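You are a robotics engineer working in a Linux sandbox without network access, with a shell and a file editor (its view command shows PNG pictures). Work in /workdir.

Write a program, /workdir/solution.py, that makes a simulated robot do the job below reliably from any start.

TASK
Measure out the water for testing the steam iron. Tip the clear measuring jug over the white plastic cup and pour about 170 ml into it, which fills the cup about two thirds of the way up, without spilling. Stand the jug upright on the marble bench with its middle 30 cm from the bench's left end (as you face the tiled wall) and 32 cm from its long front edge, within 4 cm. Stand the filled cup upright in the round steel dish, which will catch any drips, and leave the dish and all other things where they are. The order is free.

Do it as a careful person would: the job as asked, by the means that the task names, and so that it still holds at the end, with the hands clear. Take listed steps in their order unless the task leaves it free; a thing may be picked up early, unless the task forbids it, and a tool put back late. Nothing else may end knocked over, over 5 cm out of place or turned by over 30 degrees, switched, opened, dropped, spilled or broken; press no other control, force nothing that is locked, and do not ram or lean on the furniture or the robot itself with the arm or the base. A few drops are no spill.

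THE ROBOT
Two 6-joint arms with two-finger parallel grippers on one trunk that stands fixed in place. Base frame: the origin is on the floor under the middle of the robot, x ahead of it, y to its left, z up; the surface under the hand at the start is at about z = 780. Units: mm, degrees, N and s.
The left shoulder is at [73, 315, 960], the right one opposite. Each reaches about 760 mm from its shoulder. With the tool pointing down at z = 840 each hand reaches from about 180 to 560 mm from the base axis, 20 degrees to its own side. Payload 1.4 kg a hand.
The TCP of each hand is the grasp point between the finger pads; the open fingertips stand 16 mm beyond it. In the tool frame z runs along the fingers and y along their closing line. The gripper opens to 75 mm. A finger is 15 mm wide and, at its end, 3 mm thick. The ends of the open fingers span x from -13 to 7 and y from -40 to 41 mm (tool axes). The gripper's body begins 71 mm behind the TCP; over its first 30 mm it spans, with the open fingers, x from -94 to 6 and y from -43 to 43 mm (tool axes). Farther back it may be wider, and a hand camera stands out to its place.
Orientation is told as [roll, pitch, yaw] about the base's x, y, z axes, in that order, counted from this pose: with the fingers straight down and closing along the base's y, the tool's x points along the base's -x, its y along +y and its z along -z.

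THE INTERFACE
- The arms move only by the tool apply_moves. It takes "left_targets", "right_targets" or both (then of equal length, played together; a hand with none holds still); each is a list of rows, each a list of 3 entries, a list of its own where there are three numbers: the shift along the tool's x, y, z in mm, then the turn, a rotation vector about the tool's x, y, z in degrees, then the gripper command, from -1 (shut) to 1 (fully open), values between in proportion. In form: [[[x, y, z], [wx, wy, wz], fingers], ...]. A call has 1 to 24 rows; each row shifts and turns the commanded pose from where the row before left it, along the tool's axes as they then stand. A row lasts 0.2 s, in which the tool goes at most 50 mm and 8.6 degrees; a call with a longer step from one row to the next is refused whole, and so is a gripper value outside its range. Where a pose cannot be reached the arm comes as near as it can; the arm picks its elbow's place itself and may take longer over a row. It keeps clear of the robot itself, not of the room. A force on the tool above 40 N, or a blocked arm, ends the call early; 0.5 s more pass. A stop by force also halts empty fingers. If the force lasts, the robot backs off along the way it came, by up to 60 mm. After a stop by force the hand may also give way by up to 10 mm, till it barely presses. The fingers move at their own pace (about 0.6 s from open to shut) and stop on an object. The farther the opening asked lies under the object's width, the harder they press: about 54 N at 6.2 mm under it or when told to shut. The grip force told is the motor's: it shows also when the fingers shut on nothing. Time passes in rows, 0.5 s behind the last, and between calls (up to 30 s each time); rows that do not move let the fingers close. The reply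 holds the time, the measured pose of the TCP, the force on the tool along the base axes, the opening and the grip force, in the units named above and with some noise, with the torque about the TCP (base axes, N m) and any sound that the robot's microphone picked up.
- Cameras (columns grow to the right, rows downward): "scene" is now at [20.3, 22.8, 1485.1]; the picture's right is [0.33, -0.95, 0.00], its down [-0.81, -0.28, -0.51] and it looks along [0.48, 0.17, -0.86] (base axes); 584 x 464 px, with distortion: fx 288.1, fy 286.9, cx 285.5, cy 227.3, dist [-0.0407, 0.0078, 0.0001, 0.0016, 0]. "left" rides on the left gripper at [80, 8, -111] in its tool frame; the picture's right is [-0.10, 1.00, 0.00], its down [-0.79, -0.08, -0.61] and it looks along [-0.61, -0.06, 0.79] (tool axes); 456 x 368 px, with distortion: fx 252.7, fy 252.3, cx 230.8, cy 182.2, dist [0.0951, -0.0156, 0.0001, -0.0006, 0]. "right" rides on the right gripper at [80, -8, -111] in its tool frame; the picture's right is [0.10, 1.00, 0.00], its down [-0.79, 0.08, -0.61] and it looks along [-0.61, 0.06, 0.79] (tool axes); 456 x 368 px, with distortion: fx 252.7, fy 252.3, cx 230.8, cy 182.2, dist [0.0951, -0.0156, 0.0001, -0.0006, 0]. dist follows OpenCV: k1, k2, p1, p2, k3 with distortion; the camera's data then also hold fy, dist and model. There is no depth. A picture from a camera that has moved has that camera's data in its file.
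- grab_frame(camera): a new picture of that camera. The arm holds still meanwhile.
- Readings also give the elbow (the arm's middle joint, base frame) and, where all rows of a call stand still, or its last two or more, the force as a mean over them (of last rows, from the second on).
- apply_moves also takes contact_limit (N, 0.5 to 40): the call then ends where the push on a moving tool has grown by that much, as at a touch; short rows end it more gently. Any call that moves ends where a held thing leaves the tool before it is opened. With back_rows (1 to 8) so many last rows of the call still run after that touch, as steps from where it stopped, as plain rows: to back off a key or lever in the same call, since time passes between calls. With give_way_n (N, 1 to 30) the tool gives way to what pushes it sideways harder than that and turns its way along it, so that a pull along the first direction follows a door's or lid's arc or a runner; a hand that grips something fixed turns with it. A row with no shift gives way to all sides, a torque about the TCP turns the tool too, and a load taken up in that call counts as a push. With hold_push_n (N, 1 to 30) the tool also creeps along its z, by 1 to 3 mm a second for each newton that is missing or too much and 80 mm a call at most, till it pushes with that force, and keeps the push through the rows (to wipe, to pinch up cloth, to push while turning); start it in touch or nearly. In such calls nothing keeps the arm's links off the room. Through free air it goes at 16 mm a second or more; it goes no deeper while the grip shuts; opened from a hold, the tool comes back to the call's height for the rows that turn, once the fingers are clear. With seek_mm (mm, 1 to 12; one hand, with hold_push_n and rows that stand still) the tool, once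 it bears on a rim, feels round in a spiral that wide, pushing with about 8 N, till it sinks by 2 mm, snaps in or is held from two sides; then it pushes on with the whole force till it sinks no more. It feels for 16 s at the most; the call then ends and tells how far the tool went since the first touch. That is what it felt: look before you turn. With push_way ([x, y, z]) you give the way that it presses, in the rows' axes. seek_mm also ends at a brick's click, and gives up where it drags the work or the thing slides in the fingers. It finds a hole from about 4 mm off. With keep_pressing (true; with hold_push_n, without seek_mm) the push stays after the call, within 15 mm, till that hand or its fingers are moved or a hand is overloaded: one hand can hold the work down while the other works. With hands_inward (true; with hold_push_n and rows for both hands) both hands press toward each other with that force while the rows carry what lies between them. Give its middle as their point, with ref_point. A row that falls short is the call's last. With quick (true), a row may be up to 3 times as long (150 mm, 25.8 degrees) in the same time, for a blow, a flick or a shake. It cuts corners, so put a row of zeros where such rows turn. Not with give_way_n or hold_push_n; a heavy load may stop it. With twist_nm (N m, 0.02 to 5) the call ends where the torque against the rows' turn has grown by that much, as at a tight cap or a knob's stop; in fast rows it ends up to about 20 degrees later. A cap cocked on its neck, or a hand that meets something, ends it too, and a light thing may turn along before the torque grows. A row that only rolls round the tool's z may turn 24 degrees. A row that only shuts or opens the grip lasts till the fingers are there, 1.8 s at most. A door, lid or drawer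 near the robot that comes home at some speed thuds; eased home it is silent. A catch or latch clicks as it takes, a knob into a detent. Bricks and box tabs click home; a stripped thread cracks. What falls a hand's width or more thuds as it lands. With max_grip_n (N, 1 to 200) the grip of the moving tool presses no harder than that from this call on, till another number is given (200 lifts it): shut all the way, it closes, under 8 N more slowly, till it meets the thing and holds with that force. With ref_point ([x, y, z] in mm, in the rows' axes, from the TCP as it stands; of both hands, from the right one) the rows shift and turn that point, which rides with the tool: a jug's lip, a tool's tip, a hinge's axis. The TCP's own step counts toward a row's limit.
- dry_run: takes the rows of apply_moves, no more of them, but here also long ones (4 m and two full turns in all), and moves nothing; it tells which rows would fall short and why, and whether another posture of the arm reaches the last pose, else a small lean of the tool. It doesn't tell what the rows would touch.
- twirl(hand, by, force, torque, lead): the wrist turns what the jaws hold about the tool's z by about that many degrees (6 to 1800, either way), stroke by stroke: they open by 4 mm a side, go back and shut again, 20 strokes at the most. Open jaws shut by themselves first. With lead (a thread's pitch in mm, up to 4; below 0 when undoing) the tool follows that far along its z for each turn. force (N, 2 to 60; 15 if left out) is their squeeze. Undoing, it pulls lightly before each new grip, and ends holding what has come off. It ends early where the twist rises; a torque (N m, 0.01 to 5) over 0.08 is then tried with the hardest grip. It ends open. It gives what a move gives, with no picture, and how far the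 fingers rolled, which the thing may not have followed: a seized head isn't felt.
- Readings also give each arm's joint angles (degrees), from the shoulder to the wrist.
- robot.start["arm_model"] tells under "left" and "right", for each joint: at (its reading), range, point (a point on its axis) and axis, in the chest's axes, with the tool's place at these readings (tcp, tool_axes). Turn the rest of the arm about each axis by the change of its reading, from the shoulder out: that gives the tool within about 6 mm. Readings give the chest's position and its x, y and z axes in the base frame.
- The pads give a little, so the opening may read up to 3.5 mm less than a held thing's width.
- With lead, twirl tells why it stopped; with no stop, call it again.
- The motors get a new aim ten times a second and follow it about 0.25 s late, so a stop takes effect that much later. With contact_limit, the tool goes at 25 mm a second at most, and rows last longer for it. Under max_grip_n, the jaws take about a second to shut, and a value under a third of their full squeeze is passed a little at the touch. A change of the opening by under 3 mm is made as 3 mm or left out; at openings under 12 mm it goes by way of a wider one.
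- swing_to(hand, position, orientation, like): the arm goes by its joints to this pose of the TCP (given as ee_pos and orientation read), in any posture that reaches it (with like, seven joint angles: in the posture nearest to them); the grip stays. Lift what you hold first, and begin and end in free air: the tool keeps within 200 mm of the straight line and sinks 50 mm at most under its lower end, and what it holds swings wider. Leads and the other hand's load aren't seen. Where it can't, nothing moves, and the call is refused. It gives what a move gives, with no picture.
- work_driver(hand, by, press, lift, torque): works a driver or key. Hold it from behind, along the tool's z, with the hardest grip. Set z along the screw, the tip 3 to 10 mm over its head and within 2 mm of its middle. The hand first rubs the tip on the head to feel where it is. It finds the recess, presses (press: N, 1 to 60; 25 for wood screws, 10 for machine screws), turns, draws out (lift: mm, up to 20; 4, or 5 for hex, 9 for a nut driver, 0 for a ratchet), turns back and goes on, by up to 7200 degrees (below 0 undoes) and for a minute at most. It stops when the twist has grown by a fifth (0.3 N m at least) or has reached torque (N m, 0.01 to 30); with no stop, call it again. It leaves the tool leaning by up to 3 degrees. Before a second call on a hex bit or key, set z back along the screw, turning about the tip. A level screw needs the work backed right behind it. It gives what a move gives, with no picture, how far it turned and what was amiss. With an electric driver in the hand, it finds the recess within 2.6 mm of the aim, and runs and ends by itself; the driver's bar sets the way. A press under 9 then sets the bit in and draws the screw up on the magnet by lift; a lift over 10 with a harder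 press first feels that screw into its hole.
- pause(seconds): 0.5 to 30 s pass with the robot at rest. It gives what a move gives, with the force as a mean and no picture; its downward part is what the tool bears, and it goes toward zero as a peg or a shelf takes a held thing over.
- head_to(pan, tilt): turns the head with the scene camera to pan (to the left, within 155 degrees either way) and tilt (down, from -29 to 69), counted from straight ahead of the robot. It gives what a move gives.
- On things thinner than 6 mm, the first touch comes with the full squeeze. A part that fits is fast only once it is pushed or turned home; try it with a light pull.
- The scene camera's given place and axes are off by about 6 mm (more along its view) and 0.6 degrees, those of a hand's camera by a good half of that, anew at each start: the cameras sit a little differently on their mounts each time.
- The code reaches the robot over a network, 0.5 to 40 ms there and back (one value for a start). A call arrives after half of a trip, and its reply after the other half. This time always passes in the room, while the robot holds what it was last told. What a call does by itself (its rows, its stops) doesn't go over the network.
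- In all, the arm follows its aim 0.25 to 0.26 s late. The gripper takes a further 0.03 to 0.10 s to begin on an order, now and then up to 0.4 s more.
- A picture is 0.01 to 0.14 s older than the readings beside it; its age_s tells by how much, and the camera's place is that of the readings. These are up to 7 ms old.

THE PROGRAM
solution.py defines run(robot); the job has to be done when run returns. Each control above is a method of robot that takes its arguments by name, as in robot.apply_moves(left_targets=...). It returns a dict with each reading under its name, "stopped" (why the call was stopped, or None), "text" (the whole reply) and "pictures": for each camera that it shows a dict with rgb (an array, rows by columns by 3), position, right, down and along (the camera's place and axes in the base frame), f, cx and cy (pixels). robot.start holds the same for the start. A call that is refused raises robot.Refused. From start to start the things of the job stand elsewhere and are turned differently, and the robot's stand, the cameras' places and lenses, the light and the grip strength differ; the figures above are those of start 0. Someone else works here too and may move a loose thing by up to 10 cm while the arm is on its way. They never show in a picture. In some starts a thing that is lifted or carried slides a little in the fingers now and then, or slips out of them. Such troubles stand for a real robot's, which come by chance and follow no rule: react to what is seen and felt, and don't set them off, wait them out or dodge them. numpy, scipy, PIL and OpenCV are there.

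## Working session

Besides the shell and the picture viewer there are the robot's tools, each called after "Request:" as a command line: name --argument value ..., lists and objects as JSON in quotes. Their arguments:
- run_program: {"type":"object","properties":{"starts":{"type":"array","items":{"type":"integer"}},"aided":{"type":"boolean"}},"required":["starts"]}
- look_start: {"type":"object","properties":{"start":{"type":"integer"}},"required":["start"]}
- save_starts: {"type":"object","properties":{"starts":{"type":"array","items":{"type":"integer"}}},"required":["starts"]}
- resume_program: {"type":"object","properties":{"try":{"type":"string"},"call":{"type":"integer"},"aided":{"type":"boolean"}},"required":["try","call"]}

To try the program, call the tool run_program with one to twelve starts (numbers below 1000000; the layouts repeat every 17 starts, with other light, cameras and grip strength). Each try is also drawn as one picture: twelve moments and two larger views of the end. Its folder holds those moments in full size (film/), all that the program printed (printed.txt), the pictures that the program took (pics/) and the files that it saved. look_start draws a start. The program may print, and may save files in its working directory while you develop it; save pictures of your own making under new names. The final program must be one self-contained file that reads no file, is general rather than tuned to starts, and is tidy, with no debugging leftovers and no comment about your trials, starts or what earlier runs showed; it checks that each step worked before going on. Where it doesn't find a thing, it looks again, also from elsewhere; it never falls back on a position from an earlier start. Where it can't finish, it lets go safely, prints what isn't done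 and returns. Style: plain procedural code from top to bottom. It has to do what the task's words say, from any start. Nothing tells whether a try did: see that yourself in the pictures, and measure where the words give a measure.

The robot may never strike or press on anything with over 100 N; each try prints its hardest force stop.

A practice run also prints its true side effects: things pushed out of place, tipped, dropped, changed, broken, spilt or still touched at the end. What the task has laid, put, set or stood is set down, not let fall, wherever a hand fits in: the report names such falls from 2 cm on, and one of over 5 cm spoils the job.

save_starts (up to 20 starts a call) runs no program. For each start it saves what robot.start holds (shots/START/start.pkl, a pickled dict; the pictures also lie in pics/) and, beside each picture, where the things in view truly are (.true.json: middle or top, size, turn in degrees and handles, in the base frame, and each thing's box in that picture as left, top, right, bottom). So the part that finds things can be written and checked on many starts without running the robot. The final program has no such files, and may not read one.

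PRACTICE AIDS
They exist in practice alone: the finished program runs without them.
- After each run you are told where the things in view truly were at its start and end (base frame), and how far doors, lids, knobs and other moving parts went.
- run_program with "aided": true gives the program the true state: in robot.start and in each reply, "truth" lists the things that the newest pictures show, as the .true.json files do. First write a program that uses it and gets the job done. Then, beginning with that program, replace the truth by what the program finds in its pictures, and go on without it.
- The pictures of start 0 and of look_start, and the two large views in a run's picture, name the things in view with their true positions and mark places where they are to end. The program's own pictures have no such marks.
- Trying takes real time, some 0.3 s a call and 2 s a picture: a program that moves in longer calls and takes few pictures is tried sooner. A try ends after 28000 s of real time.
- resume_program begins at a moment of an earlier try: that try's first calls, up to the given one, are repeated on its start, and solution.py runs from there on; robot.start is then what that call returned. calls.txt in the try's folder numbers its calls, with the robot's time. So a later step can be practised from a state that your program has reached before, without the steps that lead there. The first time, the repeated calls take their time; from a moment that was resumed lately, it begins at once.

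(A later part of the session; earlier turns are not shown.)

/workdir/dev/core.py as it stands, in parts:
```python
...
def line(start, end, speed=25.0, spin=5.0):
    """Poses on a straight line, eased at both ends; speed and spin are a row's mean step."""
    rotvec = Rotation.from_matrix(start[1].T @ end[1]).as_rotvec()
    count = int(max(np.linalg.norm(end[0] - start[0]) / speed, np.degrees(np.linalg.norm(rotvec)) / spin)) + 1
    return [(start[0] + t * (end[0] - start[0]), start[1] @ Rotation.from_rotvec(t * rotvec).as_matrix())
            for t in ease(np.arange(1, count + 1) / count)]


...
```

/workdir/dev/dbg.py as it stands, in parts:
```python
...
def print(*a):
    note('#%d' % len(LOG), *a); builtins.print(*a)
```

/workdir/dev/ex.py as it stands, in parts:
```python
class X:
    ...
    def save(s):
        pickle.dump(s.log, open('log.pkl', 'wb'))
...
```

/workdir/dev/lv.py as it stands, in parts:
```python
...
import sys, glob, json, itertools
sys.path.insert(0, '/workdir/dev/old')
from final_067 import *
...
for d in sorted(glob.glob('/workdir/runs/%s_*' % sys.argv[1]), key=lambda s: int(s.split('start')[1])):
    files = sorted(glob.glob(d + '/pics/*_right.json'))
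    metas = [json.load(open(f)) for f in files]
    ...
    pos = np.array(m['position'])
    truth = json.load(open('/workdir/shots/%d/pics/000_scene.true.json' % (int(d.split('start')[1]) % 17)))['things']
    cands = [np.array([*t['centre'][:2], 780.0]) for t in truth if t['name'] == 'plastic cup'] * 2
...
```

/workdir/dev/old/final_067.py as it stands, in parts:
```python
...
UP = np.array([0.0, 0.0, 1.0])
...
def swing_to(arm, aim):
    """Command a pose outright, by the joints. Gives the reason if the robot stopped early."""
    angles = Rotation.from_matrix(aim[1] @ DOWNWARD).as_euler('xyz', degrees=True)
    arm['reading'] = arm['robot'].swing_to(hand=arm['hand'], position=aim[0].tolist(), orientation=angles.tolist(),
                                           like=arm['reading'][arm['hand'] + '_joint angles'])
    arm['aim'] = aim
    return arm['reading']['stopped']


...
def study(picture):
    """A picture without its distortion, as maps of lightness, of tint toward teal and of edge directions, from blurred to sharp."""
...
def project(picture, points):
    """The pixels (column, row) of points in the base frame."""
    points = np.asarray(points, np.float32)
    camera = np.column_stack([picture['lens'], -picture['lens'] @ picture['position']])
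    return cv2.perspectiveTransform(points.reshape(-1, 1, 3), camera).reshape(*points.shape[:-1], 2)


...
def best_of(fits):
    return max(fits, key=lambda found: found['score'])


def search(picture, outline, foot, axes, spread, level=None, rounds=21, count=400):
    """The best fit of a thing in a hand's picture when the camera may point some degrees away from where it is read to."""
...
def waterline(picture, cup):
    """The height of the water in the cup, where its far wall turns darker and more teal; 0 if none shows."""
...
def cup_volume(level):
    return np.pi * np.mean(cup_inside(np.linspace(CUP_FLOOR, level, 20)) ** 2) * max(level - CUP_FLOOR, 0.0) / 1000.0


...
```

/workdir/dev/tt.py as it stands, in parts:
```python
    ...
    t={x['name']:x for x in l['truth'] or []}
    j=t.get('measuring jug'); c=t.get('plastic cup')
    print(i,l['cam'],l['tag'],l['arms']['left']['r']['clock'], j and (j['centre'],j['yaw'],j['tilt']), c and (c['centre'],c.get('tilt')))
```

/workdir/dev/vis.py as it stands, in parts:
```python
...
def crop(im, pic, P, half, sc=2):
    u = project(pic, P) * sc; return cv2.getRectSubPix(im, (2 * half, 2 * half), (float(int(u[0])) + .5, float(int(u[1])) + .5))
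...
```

View /tmp/lv.png

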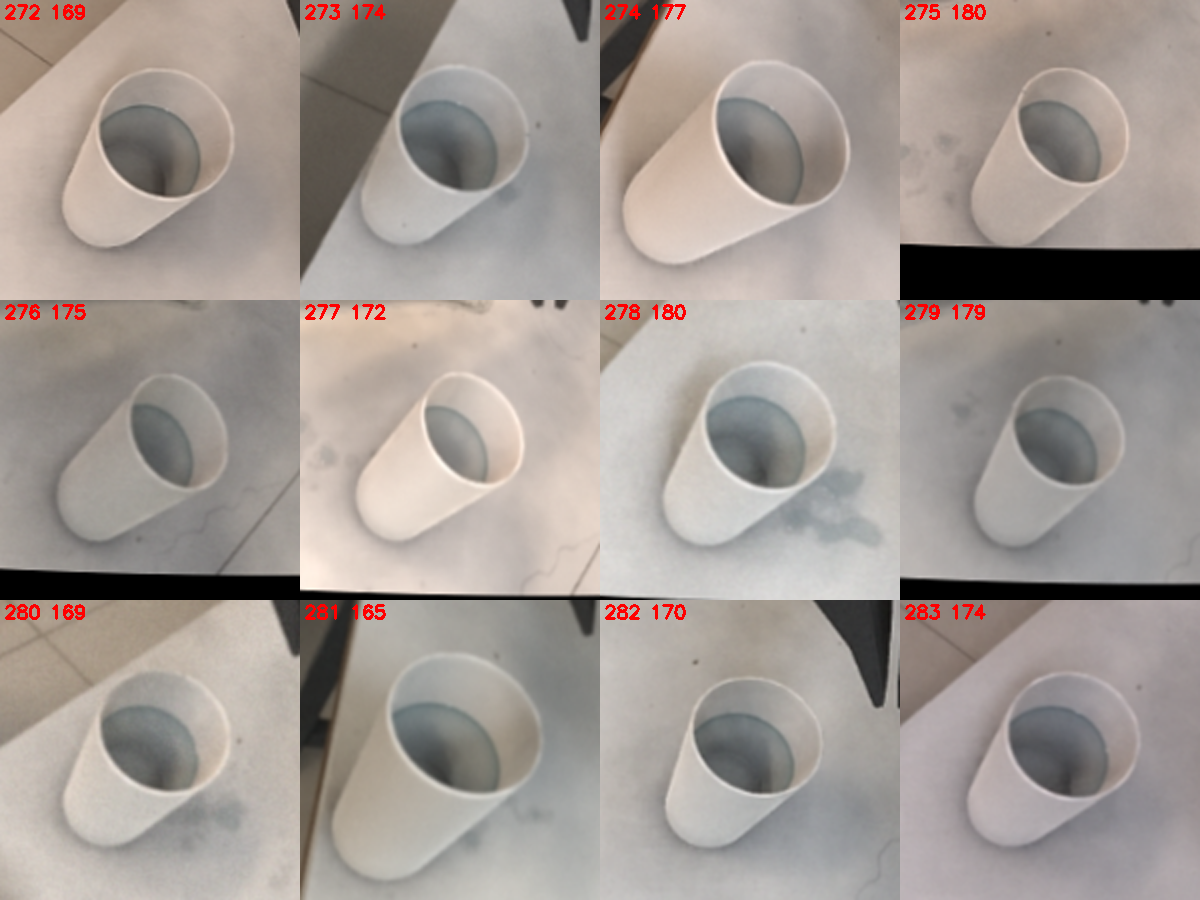

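View /tmp/ends.png

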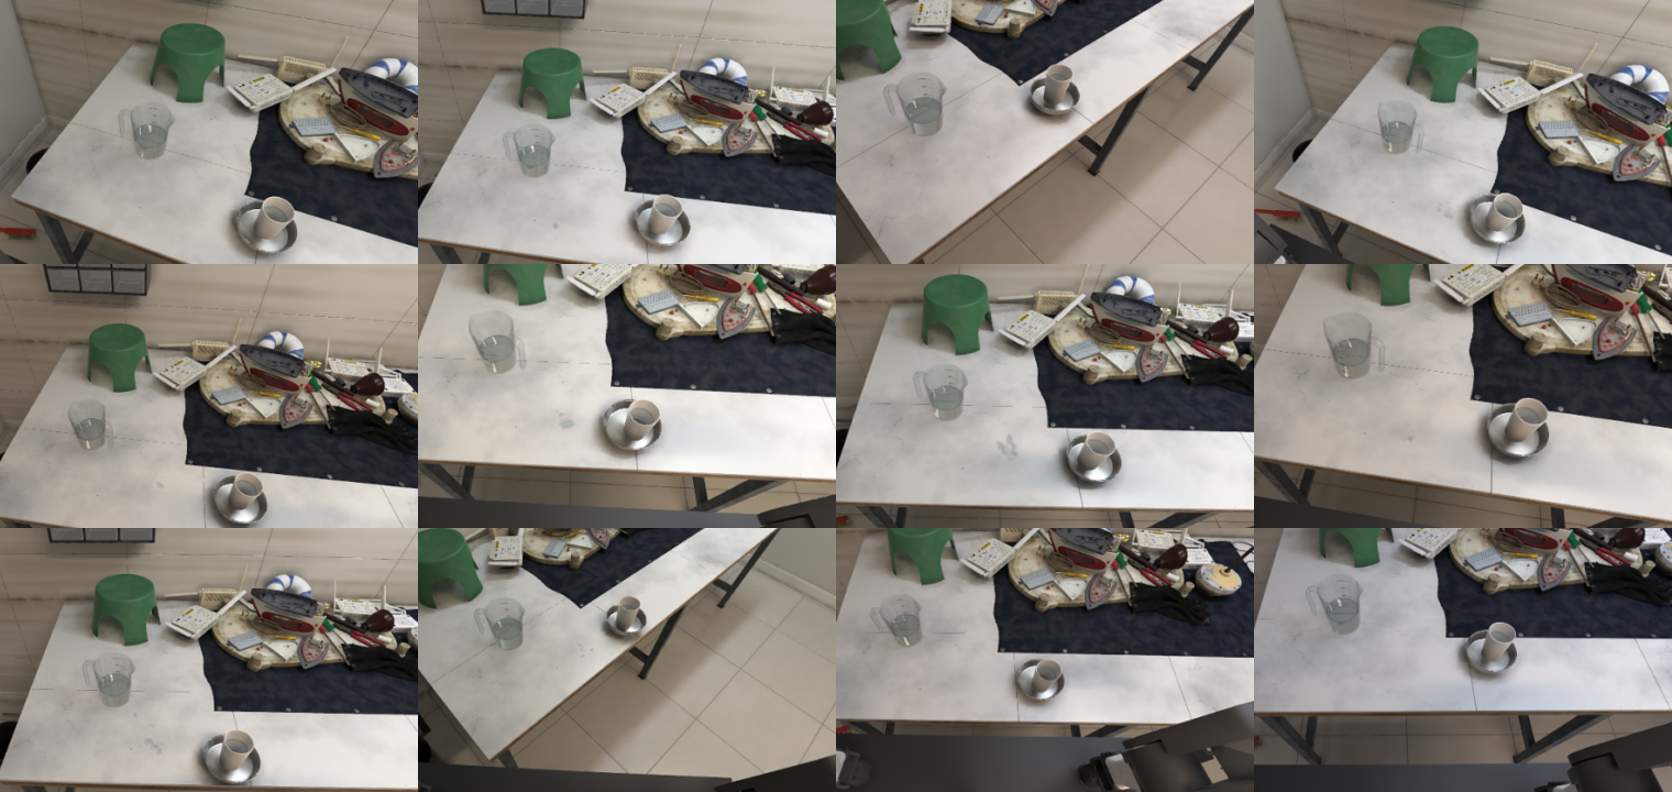

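```bash
cd /workdir; cat > dev/drip.py <<'E'
# drip.py RUNDIR out [step] : the watching pictures of the last pour, cropped round the cup
import sys, glob, json
sys.path.insert(0, '/workdir/dev/old')
from final_067 import *
from PIL import Image
d = sys.argv[1]
files = sorted(glob.glob(d + '/pics/*_right.json'))
metas = [json.load(open(f)) for f in files]
groups, cur = [], [0]
for k in range(1, len(files)):
    if np.linalg.norm(np.subtract(metas[k]['position'], metas[k - 1]['position'])) < 3: cur.append(k)
    else: groups.append(cur); cur = [k]
groups.append(cur)
g = [g for g in groups if len(g) > 3][-1]
def load(k): return dict(metas[k], rgb=np.array(Image.open(files[k][:-5] + '.png').convert('RGB')))
p = study(load(g[-1]))
truth = json.load(open('/workdir/shots/%d/pics/000_scene.true.json' % (int(d.split('start')[1]) % 17)))['things']
c = [np.array([*t['centre'][:2], 780.0]) for t in truth if t['name'] == 'plastic cup'][0]
best = best_of([search(p, near_cup_outline, c, np.eye(3), [13, 13, 10, 3, 3, 0, 0], None, 15, 200) for _ in range(2)])
u = project(p, best['foot'] + 70 * UP)
tiles = []
for k in g[int(sys.argv[3]) if len(sys.argv) > 3 else 4:]:
    m = load(k)
    K = np.array([[m['f'], 0, m['cx']], [0, m['fy'], m['cy']], [0, 0, 1.0]])
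    im = cv2.undistort(m['rgb'], K, np.array(m['dist'], float))
    t = cv2.resize(cv2.getRectSubPix(im, (170, 150), (float(u[0]), float(u[1]))), None, fx=1.6, fy=1.6, interpolation=cv2.INTER_CUBIC)[::-1, ::-1].copy()
    t = np.clip((t.astype(float) - np.median(t)) * 1.8 + 150, 0, 255).astype(np.uint8)
    cv2.putText(t, '%s %.0f' % (files[k][-14:-11], cup_volume(waterline(study(m), best))), (4, 18), 0, 0.6, (255, 0, 0), 2)
    tiles.append(t)
while len(tiles) % 6: tiles.append(0 * tiles[0])
Image.fromarray(np.vstack([np.hstack(tiles[i:i + 6]) for i in range(0, len(tiles), 6)])).save(sys.argv[2])
print(len(g))
E
python dev/drip.py runs/086_start278 /tmp/d278.png
```

```text
20
```

View /tmp/d278.png

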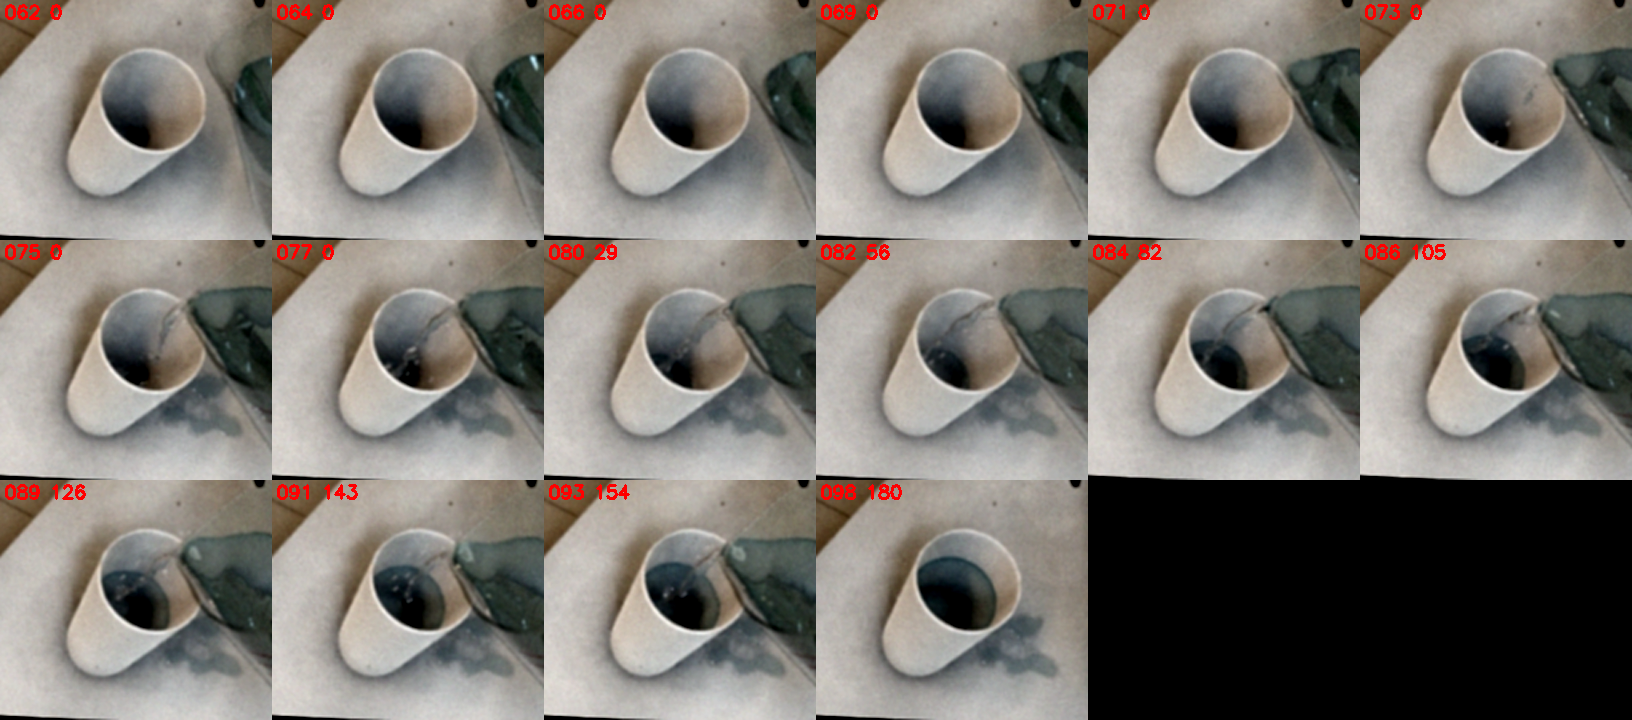

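```bash
cd /workdir; python - <<'E'
from PIL import Image
import numpy as np, glob, json, cv2
t=[]
for d in ('082_start227','082_start222','086_start278','085_start268','086_start277','086_start280'):
    fs=sorted(glob.glob('/workdir/runs/%s/pics/*_scene.json'%d))
    out=[]
    for f in (fs[0],fs[-1]):
        m=json.load(open(f)); im=np.array(Image.open(f[:-5]+'.png').convert('RGB'))
        K=np.array([[m['f'],0,m['cx']],[0,m['fy'],m['cy']],[0,0,1.]])
        im=cv2.undistort(im,K,np.array(m['dist'],float))
        P=K@np.array([m['right'],m['down'],m['along']])
        x,y=np.meshgrid(np.arange(750,200,-1.5),np.arange(400,-300,-1.5),indexing='ij')
        u=(np.dstack([x,y,780+0*x])-m['position'])@P.T
        u=np.float32(u[...,:2]/u[...,2:])
        r=cv2.remap(im,u,None,cv2.INTER_CUBIC)
        out.append(np.clip((r.astype(float)-np.median(r))*2+150,0,255).astype(np.uint8))
    o=out[1].copy(); cv2.putText(o,d,(4,18),0,0.6,(255,0,0),2); cv2.line(o,(10,40),(10+67,40),(255,0,0),2); t.append(o)
Image.fromarray(np.vstack([np.hstack(t[:3]),np.hstack(t[3:])])).save('/tmp/pud.png')
E
```

```text
(no output)
```

View /tmp/pud.png

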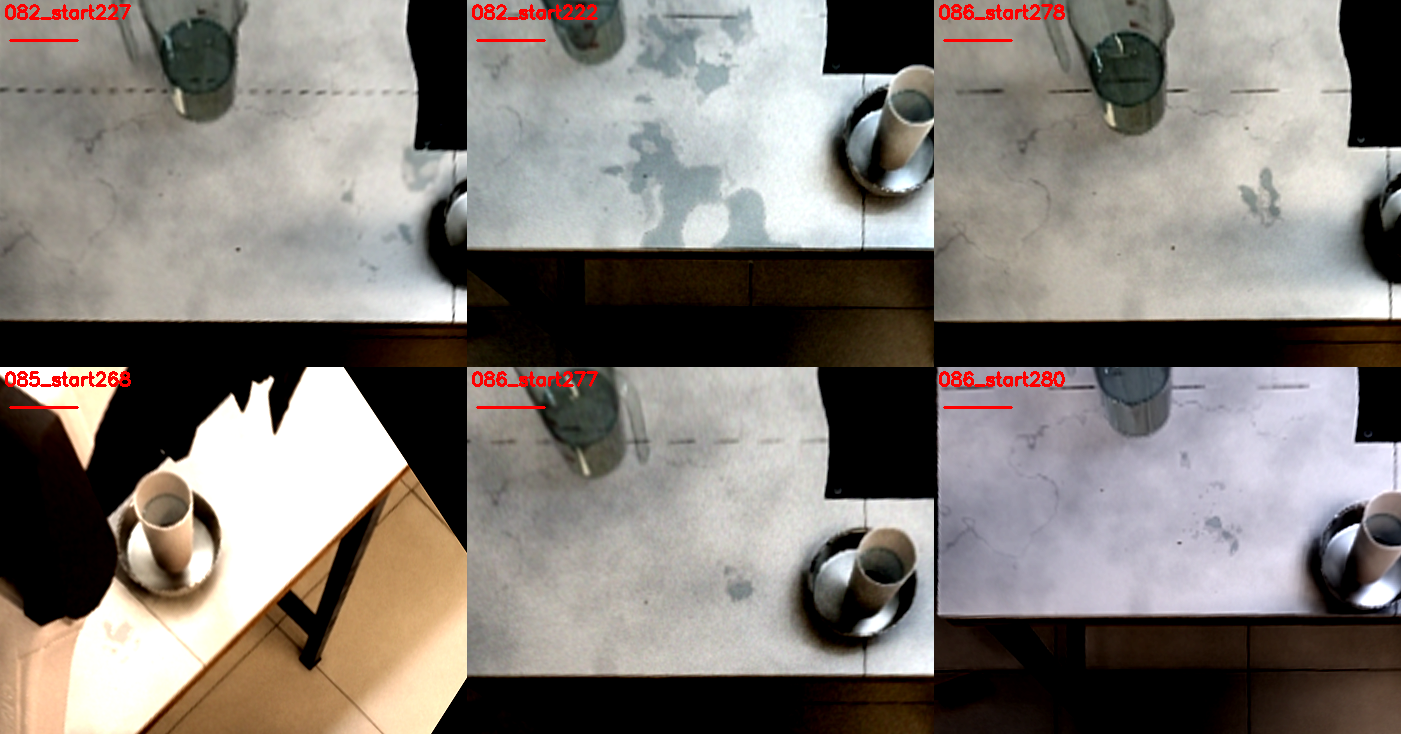

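Request:
run_program --starts '[284,285,286,287,288,289,290,291,292,293,294,295]'

```text
start 284: the program ran to its end; ended at 190 s after 149 calls; force stops 0; side effects: none; picture: runs/087_start284/film.png
truly, at the start (base frame, mm): measuring jug middle [512.0, 399.0, 852.0], turned 133.0 degrees; plastic cup middle [427.0, 83.0, 830.0], turned 139.0 degrees; marble bench top top [760.0, 160.0, 780.0], turned -90.0 degrees; screw dish top [434.0, -165.0, 794.0], turned -87.0 degrees; steel parts dish middle [434.0, -165.0, 801.0], turned -87.0 degrees
truly, at the end (base frame, mm): measuring jug middle [671.0, 249.0, 852.0], turned 96.0 degrees; plastic cup middle [434.0, -163.0, 844.0], turned 144.0 degrees; marble bench top top [760.0, 160.0, 780.0], turned -90.0 degrees
truly, parts that move: large fibre router front antenna turns from 4 (shut) to 95 (open) degrees: 4.4 at the start, 4.4 to 4.4 on the way, 4.4 at the end

start 285: the program ran to its end; ended at 233 s after 166 calls; force stops 0; side effects: none; picture: runs/087_start285/film.png
truly, at the start (base frame, mm): measuring jug middle [127.0, 587.0, 852.0], turned 131.0 degrees; plastic cup middle [277.0, 202.0, 830.0], turned -39.0 degrees; screw dish top [456.0, 149.0, 794.0], turned -81.0 degrees; steel parts dish middle [456.0, 149.0, 801.0], turned -81.0 degrees
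truly, at the end (base frame, mm): measuring jug middle [236.0, 601.0, 852.0], turned 126.0 degrees; plastic cup middle [452.0, 146.0, 844.0], turned -69.0 degrees; marble bench top top [389.0, 615.0, 780.0], turned -45.0 degrees
truly, parts that move: large fibre router front antenna turns from 4 (shut) to 95 (open) degrees: 4.4 at the start, 4.4 to 4.4 on the way, 4.4 at the end; bit case lid turns from 0 (shut) to 165 (open) degrees: -0 at the start, -0 to -0 on the way, -0 at the end

start 286: the program ran to its end; ended at 190 s after 142 calls; force stops 0; side effects: none; picture: runs/087_start286/film.png
truly, at the start (base frame, mm): measuring jug middle [532.0, 253.0, 852.0], turned 37.0 degrees; plastic cup middle [430.0, 71.0, 830.0], turned -112.0 degrees; marble bench top top [760.0, 160.0, 780.0], turned -90.0 degrees; screw dish top [406.0, -160.0, 794.0], turned 63.0 degrees; steel parts dish middle [406.0, -160.0, 801.0], turned 63.0 degrees
truly, at the end (base frame, mm): measuring jug middle [661.0, 242.0, 852.0], turned 90.0 degrees; plastic cup middle [407.0, -155.0, 844.0], turned -103.0 degrees; marble bench top top [760.0, 160.0, 780.0], turned -90.0 degrees
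truly, parts that move: large fibre router front antenna turns from 4 (shut) to 95 (open) degrees: 4.4 at the start, 4.4 to 4.4 on the way, 4.4 at the end

start 287: the program ran to its end; ended at 187 s after 148 calls; force stops 0; side effects: none; picture: runs/087_start287/film.png
truly, at the start (base frame, mm): measuring jug middle [428.0, 267.0, 852.0], turned 118.0 degrees; plastic cup middle [473.0, -24.0, 830.0], turned 48.0 degrees; marble bench top top [710.0, 160.0, 780.0], turned -90.0 degrees; screw dish top [430.0, -216.0, 794.0], turned -20.0 degrees; steel parts dish middle [430.0, -216.0, 801.0], turned -20.0 degrees; iron heel cover middle [842.0, -393.0, 813.0], turned -112.0 degrees
truly, at the end (base frame, mm): measuring jug middle [613.0, 248.0, 852.0], turned 76.0 degrees; plastic cup middle [433.0, -216.0, 844.0], turned 61.0 degrees; marble bench top top [710.0, 160.0, 780.0], turned -90.0 degrees
truly, parts that move: large fibre router front antenna turns from 4 (shut) to 95 (open) degrees: 4.4 at the start, 4.4 to 4.4 on the way, 4.4 at the end; bit case lid turns from 0 (shut) to 165 (open) degrees: -0 at the start, -0 to -0 on the way, -0 at the end

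start 288: the program ran to its end; ended at 193 s after 135 calls; force stops 0; side effects: none; picture: runs/087_start288/film.png
truly, at the start (base frame, mm): measuring jug middle [600.0, 232.0, 852.0], turned -157.0 degrees; plastic cup middle [582.0, 80.0, 830.0], turned 141.0 degrees; marble bench top top [760.0, 160.0, 780.0], turned -90.0 degrees; screw dish top [465.0, -233.0, 794.0], turned -99.0 degrees; steel parts dish middle [465.0, -233.0, 801.0], turned -99.0 degrees
truly, at the end (base frame, mm): measuring jug middle [641.0, 242.0, 852.0], turned -128.0 degrees; plastic cup middle [465.0, -235.0, 844.0], turned 131.0 degrees; marble bench top top [760.0, 160.0, 780.0], turned -90.0 degrees; screw dish top [465.0, -233.0, 794.0], turned -99.0 degrees
truly, parts that move: large fibre router front antenna turns from 4 (shut) to 95 (open) degrees: 4.4 at the start, 4.4 to 4.4 on the way, 4.4 at the end; bit case lid turns from 0 (shut) to 165 (open) degrees: -0 at the start, -0 to -0 on the way, -0 at the end

start 289: the program ran to its end; ended at 329 s after 216 calls; force stops 0; side effects: none; picture: runs/087_start289/film.png
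truly, at the start (base frame, mm): measuring jug middle [513.0, 380.0, 852.0], turned -144.0 degrees; plastic cup middle [418.0, 80.0, 830.0], turned -14.0 degrees; marble bench top top [760.0, 160.0, 780.0], turned -90.0 degrees; screw dish top [484.0, -141.0, 794.0], turned 176.0 degrees; steel parts dish middle [484.0, -141.0, 801.0], turned 176.0 degrees
truly, at the end (base frame, mm): measuring jug middle [667.0, 259.0, 852.0], turned 93.0 degrees; plastic cup middle [484.0, -145.0, 844.0], turned -33.0 degrees; marble bench top top [760.0, 160.0, 780.0], turned -90.0 degrees; screw dish top [484.0, -141.0, 794.0], turned 176.0 degrees
truly, parts that move: large fibre router front antenna turns from 4 (shut) to 95 (open) degrees: 4.4 at the start, 4.4 to 4.4 on the way, 4.4 at the end
A step did not work: the cup has slid in the fingers
A step did not work: the cup has slid in the fingers

start 290: the program ran to its end; ended at 236 s after 170 calls; force stops 0; side effects: none; picture: runs/087_start290/film.png
truly, at the start (base frame, mm): measuring jug middle [568.0, 210.0, 852.0], turned -138.0 degrees; plastic cup middle [414.0, 42.0, 830.0], turned 167.0 degrees; marble bench top top [810.0, 110.0, 780.0], turned -90.0 degrees; screw dish top [514.0, -225.0, 794.0], turned -90.0 degrees; steel parts dish middle [514.0, -225.0, 801.0], turned -90.0 degrees
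truly, at the end (base frame, mm): measuring jug middle [704.0, 194.0, 852.0], turned 84.0 degrees; plastic cup middle [511.0, -225.0, 844.0], turned 132.0 degrees; marble bench top top [810.0, 110.0, 780.0], turned -90.0 degrees
truly, parts that move: large fibre router front antenna turns from 4 (shut) to 95 (open) degrees: 4.4 at the start, 4.4 to 4.4 on the way, 4.4 at the end

start 291: the program ran to its end; ended at 177 s after 131 calls; force stops 0; side effects: none; picture: runs/087_start291/film.png
truly, at the start (base frame, mm): measuring jug middle [471.0, 197.0, 852.0], turned 102.0 degrees; plastic cup middle [566.0, -99.0, 830.0], turned 93.0 degrees; marble bench top top [778.0, 226.0, 780.0], turned -45.0 degrees; screw dish top [762.0, -167.0, 794.0], turned -18.0 degrees; steel parts dish middle [762.0, -167.0, 801.0], turned -18.0 degrees
truly, at the end (base frame, mm): measuring jug middle [642.0, 226.0, 852.0], turned 88.0 degrees; plastic cup middle [764.0, -163.0, 844.0], turned 79.0 degrees; marble bench top top [778.0, 226.0, 780.0], turned -45.0 degrees; screw dish top [762.0, -167.0, 794.0], turned -18.0 degrees
truly, parts that move: large fibre router front antenna turns from 4 (shut) to 95 (open) degrees: 4.4 at the start, 4.4 to 4.4 on the way, 4.4 at the end

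start 292: the program ran to its end; ended at 188 s after 143 calls; force stops 0; side effects: none; picture: runs/087_start292/film.png
truly, at the start (base frame, mm): measuring jug middle [465.0, 337.0, 852.0], turned -130.0 degrees; plastic cup middle [479.0, 64.0, 830.0], turned 81.0 degrees; marble bench top top [710.0, 160.0, 780.0], turned -90.0 degrees; screw dish top [439.0, -106.0, 794.0], turned 5.0 degrees; steel parts dish middle [439.0, -106.0, 801.0], turned 5.0 degrees
truly, at the end (base frame, mm): measuring jug middle [610.0, 262.0, 852.0], turned -99.0 degrees; plastic cup middle [442.0, -113.0, 844.0], turned 87.0 degrees; marble bench top top [710.0, 160.0, 780.0], turned -90.0 degrees; screw dish top [439.0, -106.0, 794.0], turned 5.0 degrees
truly, parts that move: large fibre router front antenna turns from 4 (shut) to 95 (open) degrees: 4.4 at the start, 4.4 to 4.4 on the way, 4.4 at the end

start 293: the program ran to its end; ended at 185 s after 138 calls; force stops 0; side effects: none; picture: runs/087_start293/film.png
truly, at the start (base frame, mm): measuring jug middle [542.0, 297.0, 852.0], turned -71.0 degrees; plastic cup middle [526.0, 62.0, 830.0], turned -68.0 degrees; marble bench top top [710.0, 160.0, 780.0], turned -90.0 degrees; screw dish top [412.0, -232.0, 794.0], turned -121.0 degrees; steel parts dish middle [412.0, -232.0, 801.0], turned -121.0 degrees; iron heel cover middle [842.0, -393.0, 813.0], turned -112.0 degrees
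truly, at the end (base frame, mm): measuring jug middle [591.0, 247.0, 852.0], turned -116.0 degrees; plastic cup middle [414.0, -239.0, 844.0], turned -61.0 degrees; marble bench top top [710.0, 160.0, 780.0], turned -90.0 degrees; screw dish top [412.0, -232.0, 794.0], turned -121.0 degrees
truly, parts that move: large fibre router front antenna turns from 4 (shut) to 95 (open) degrees: 4.4 at the start, 4.4 to 4.4 on the way, 4.4 at the end; bit case lid turns from 0 (shut) to 165 (open) degrees: -0 at the start, -0 to -0 on the way, -0 at the end

start 294: the program ran to its end; ended at 188 s after 137 calls; force stops 0; side effects: none; picture: runs/087_start294/film.png
truly, at the start (base frame, mm): measuring jug middle [535.0, 290.0, 852.0], turned -82.0 degrees; plastic cup middle [482.0, 39.0, 830.0], turned 11.0 degrees; marble bench top top [710.0, 110.0, 780.0], turned -90.0 degrees; screw dish top [393.0, -173.0, 794.0], turned -89.0 degrees; steel parts dish middle [393.0, -173.0, 801.0], turned -89.0 degrees
truly, at the end (base frame, mm): measuring jug middle [601.0, 202.0, 852.0], turned -130.0 degrees; plastic cup middle [389.0, -173.0, 844.0], turned 29.0 degrees; marble bench top top [710.0, 110.0, 780.0], turned -90.0 degrees
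truly, parts that move: large fibre router front antenna turns from 4 (shut) to 95 (open) degrees: 4.4 at the start, 4.4 to 4.4 on the way, 4.4 at the end

start 295: the program ran to its end; ended at 225 s after 162 calls; force stops 0; side effects: none; picture: runs/087_start295/film.png
truly, at the start (base frame, mm): measuring jug middle [473.0, 254.0, 852.0], turned 49.0 degrees; plastic cup middle [383.0, -127.0, 830.0], turned -160.0 degrees; marble bench top top [710.0, 10.0, 780.0], turned -90.0 degrees; screw dish top [412.0, -332.0, 794.0], turned -83.0 degrees; steel parts dish middle [412.0, -332.0, 801.0], turned -83.0 degrees
truly, at the end (base frame, mm): measuring jug middle [603.0, 105.0, 852.0], turned 74.0 degrees; plastic cup middle [411.0, -323.0, 844.0], turned 92.0 degrees; marble bench top top [710.0, 10.0, 780.0], turned -90.0 degrees; steel parts dish middle [412.0, -332.0, 801.0], turned -83.0 degrees
truly, parts that move: large fibre router front antenna turns from 4 (shut) to 95 (open) degrees: 4.4 at the start, 4.4 to 4.4 on the way, 4.4 at the end; bit case lid turns from 0 (shut) to 165 (open) degrees: -0 at the start, -0 to -0 on the way, -0 at the end
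A step did not work: the cup has slid in the fingers
```

```bash
cd /workdir/dev; python lv.py 087
python - <<'E'
import numpy as np
R={284:((671,249),(650,250),(434,-163),(434,-165)),285:((236,601),(247,601),(452,146),(456,149)),286:((661,242),(650,250),(407,-155),(406,-160)),
287:((613,248),(600,250),(433,-216),(430,-216)),288:((641,242),(650,250),(465,-235),(465,-233)),289:((667,259),(650,250),(484,-145),(484,-141)),
290:((704,194),(700,200),(511,-225),(514,-225)),291:((642,226),(637,212),(764,-163),(762,-167)),292:((610,262),(600,250),(442,-113),(439,-106)),
293:((591,247),(600,250),(414,-239),(412,-232)),294:((601,202),(600,200),(389,-173),(393,-173)),295:((603,105),(600,100),(411,-323),(412,-332))}
for s,(j,g,c,d) in R.items(): print(s,'jug off %.0f  cup off %.0f'%(np.hypot(*np.subtract(j,g)),np.hypot(*np.subtract(c,d))))
E
md5sum ../solution.py ../runs/087_start295/solution.py
python - <<'E'
from PIL import Image
import numpy as np, glob
t=[]
for s in range(284,296):
    f=sorted(glob.glob('/workdir/runs/087_start%d/film/*.png'%s))[-1]
    i=Image.open(f).convert('RGB'); W,H=i.size
    t.append(np.array(i.crop((190,40,570,280)).resize((418,264),Image.BICUBIC)))
Image.fromarray(np.vstack([np.hstack(t[k:k+4]) for k in (0,4,8)])).save('/tmp/ends.png')
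E
```

```text
087_start284 pic 099_right fit 0.67 level 63.5 mm vol 160 ml
087_start285 pic 109_right fit 0.59 level 65.0 mm vol 165 ml
087_start286 pic 092_right fit 0.64 level 66.0 mm vol 169 ml
087_start287 pic 103_right fit 0.66 level 68.0 mm vol 175 ml
087_start288 pic 092_right fit 0.64 level 67.5 mm vol 174 ml
087_start289 pic 116_right fit 0.72 level 69.5 mm vol 180 ml
087_start290 pic 121_right fit 0.70 level 65.5 mm vol 167 ml
087_start291 pic 092_right fit 0.66 level 64.5 mm vol 164 ml
087_start292 pic 092_right fit 0.70 level 65.0 mm vol 165 ml
087_start293 pic 094_right fit 0.68 level 65.5 mm vol 167 ml
087_start294 pic 093_right fit 0.65 level 66.5 mm vol 170 ml
087_start295 pic 092_right fit 0.71 level 66.5 mm vol 170 ml
284 jug off 21  cup off 2
285 jug off 11  cup off 5
286 jug off 14  cup off 5
287 jug off 13  cup off 3
288 jug off 12  cup off 2
289 jug off 19  cup off 4
290 jug off 7  cup off 3
291 jug off 15  cup off 4
292 jug off 16  cup off 8
293 jug off 9  cup off 7
294 jug off 2  cup off 4
295 jug off 6  cup off 9
fa4677aba72ed9ecde198bf1da01d243  ../solution.py
fa4677aba72ed9ecde198bf1da01d243  ../runs/087_start295/solution.py
```

View /tmp/lv.png

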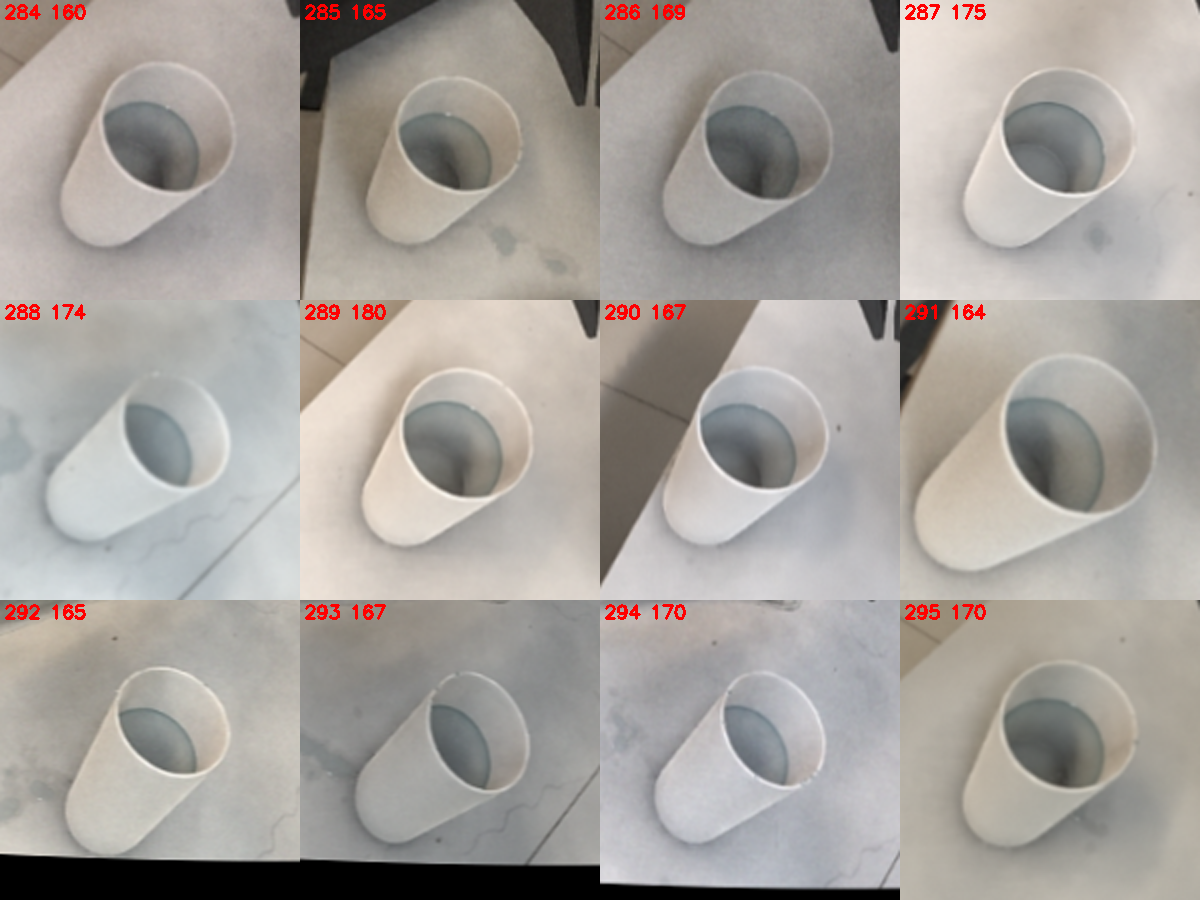

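View /tmp/ends.png

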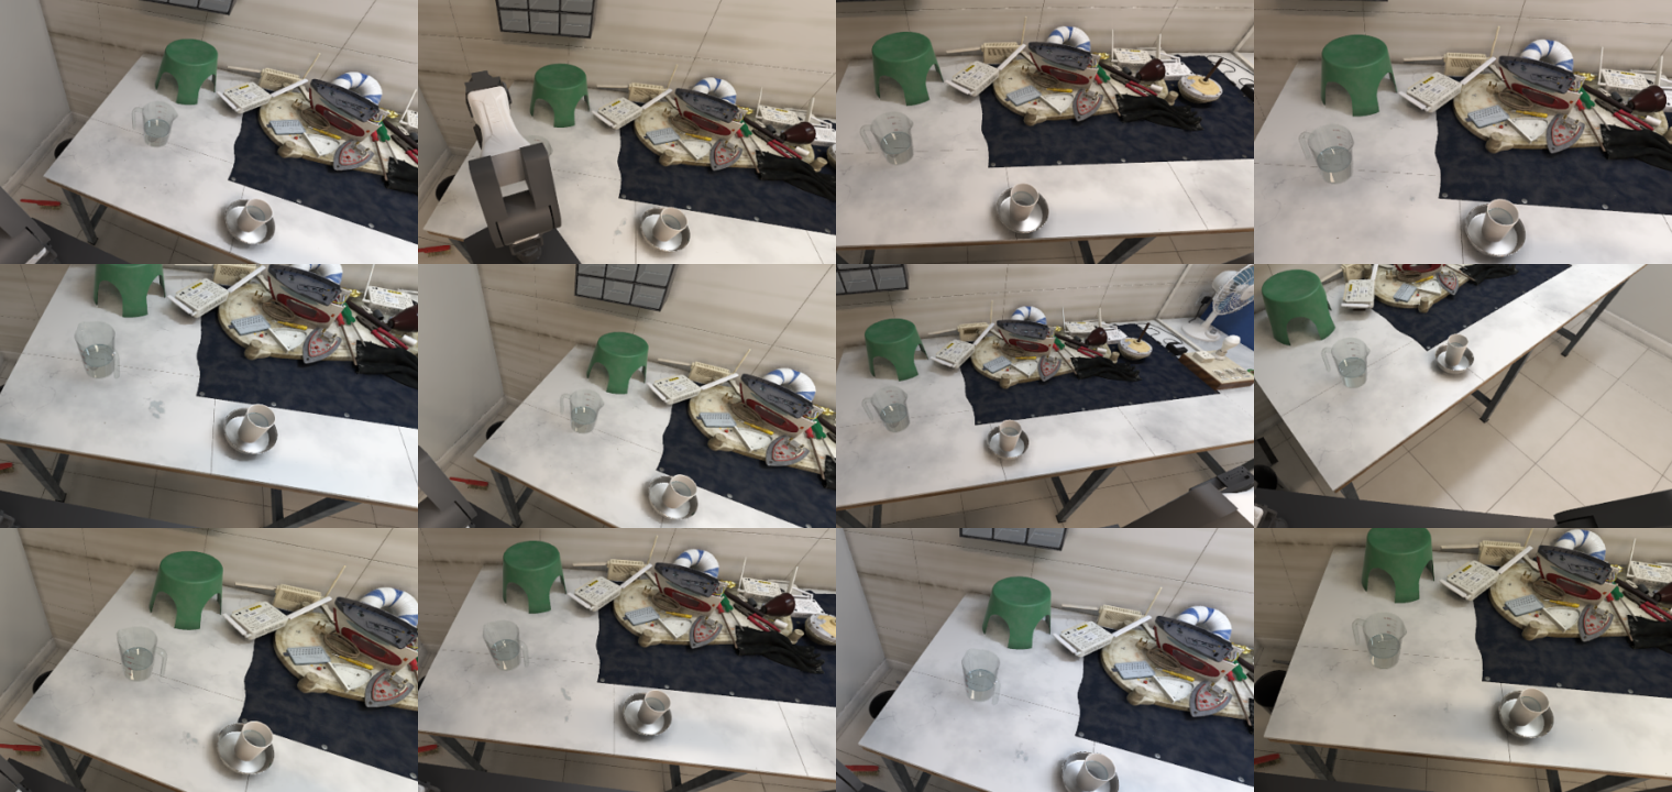

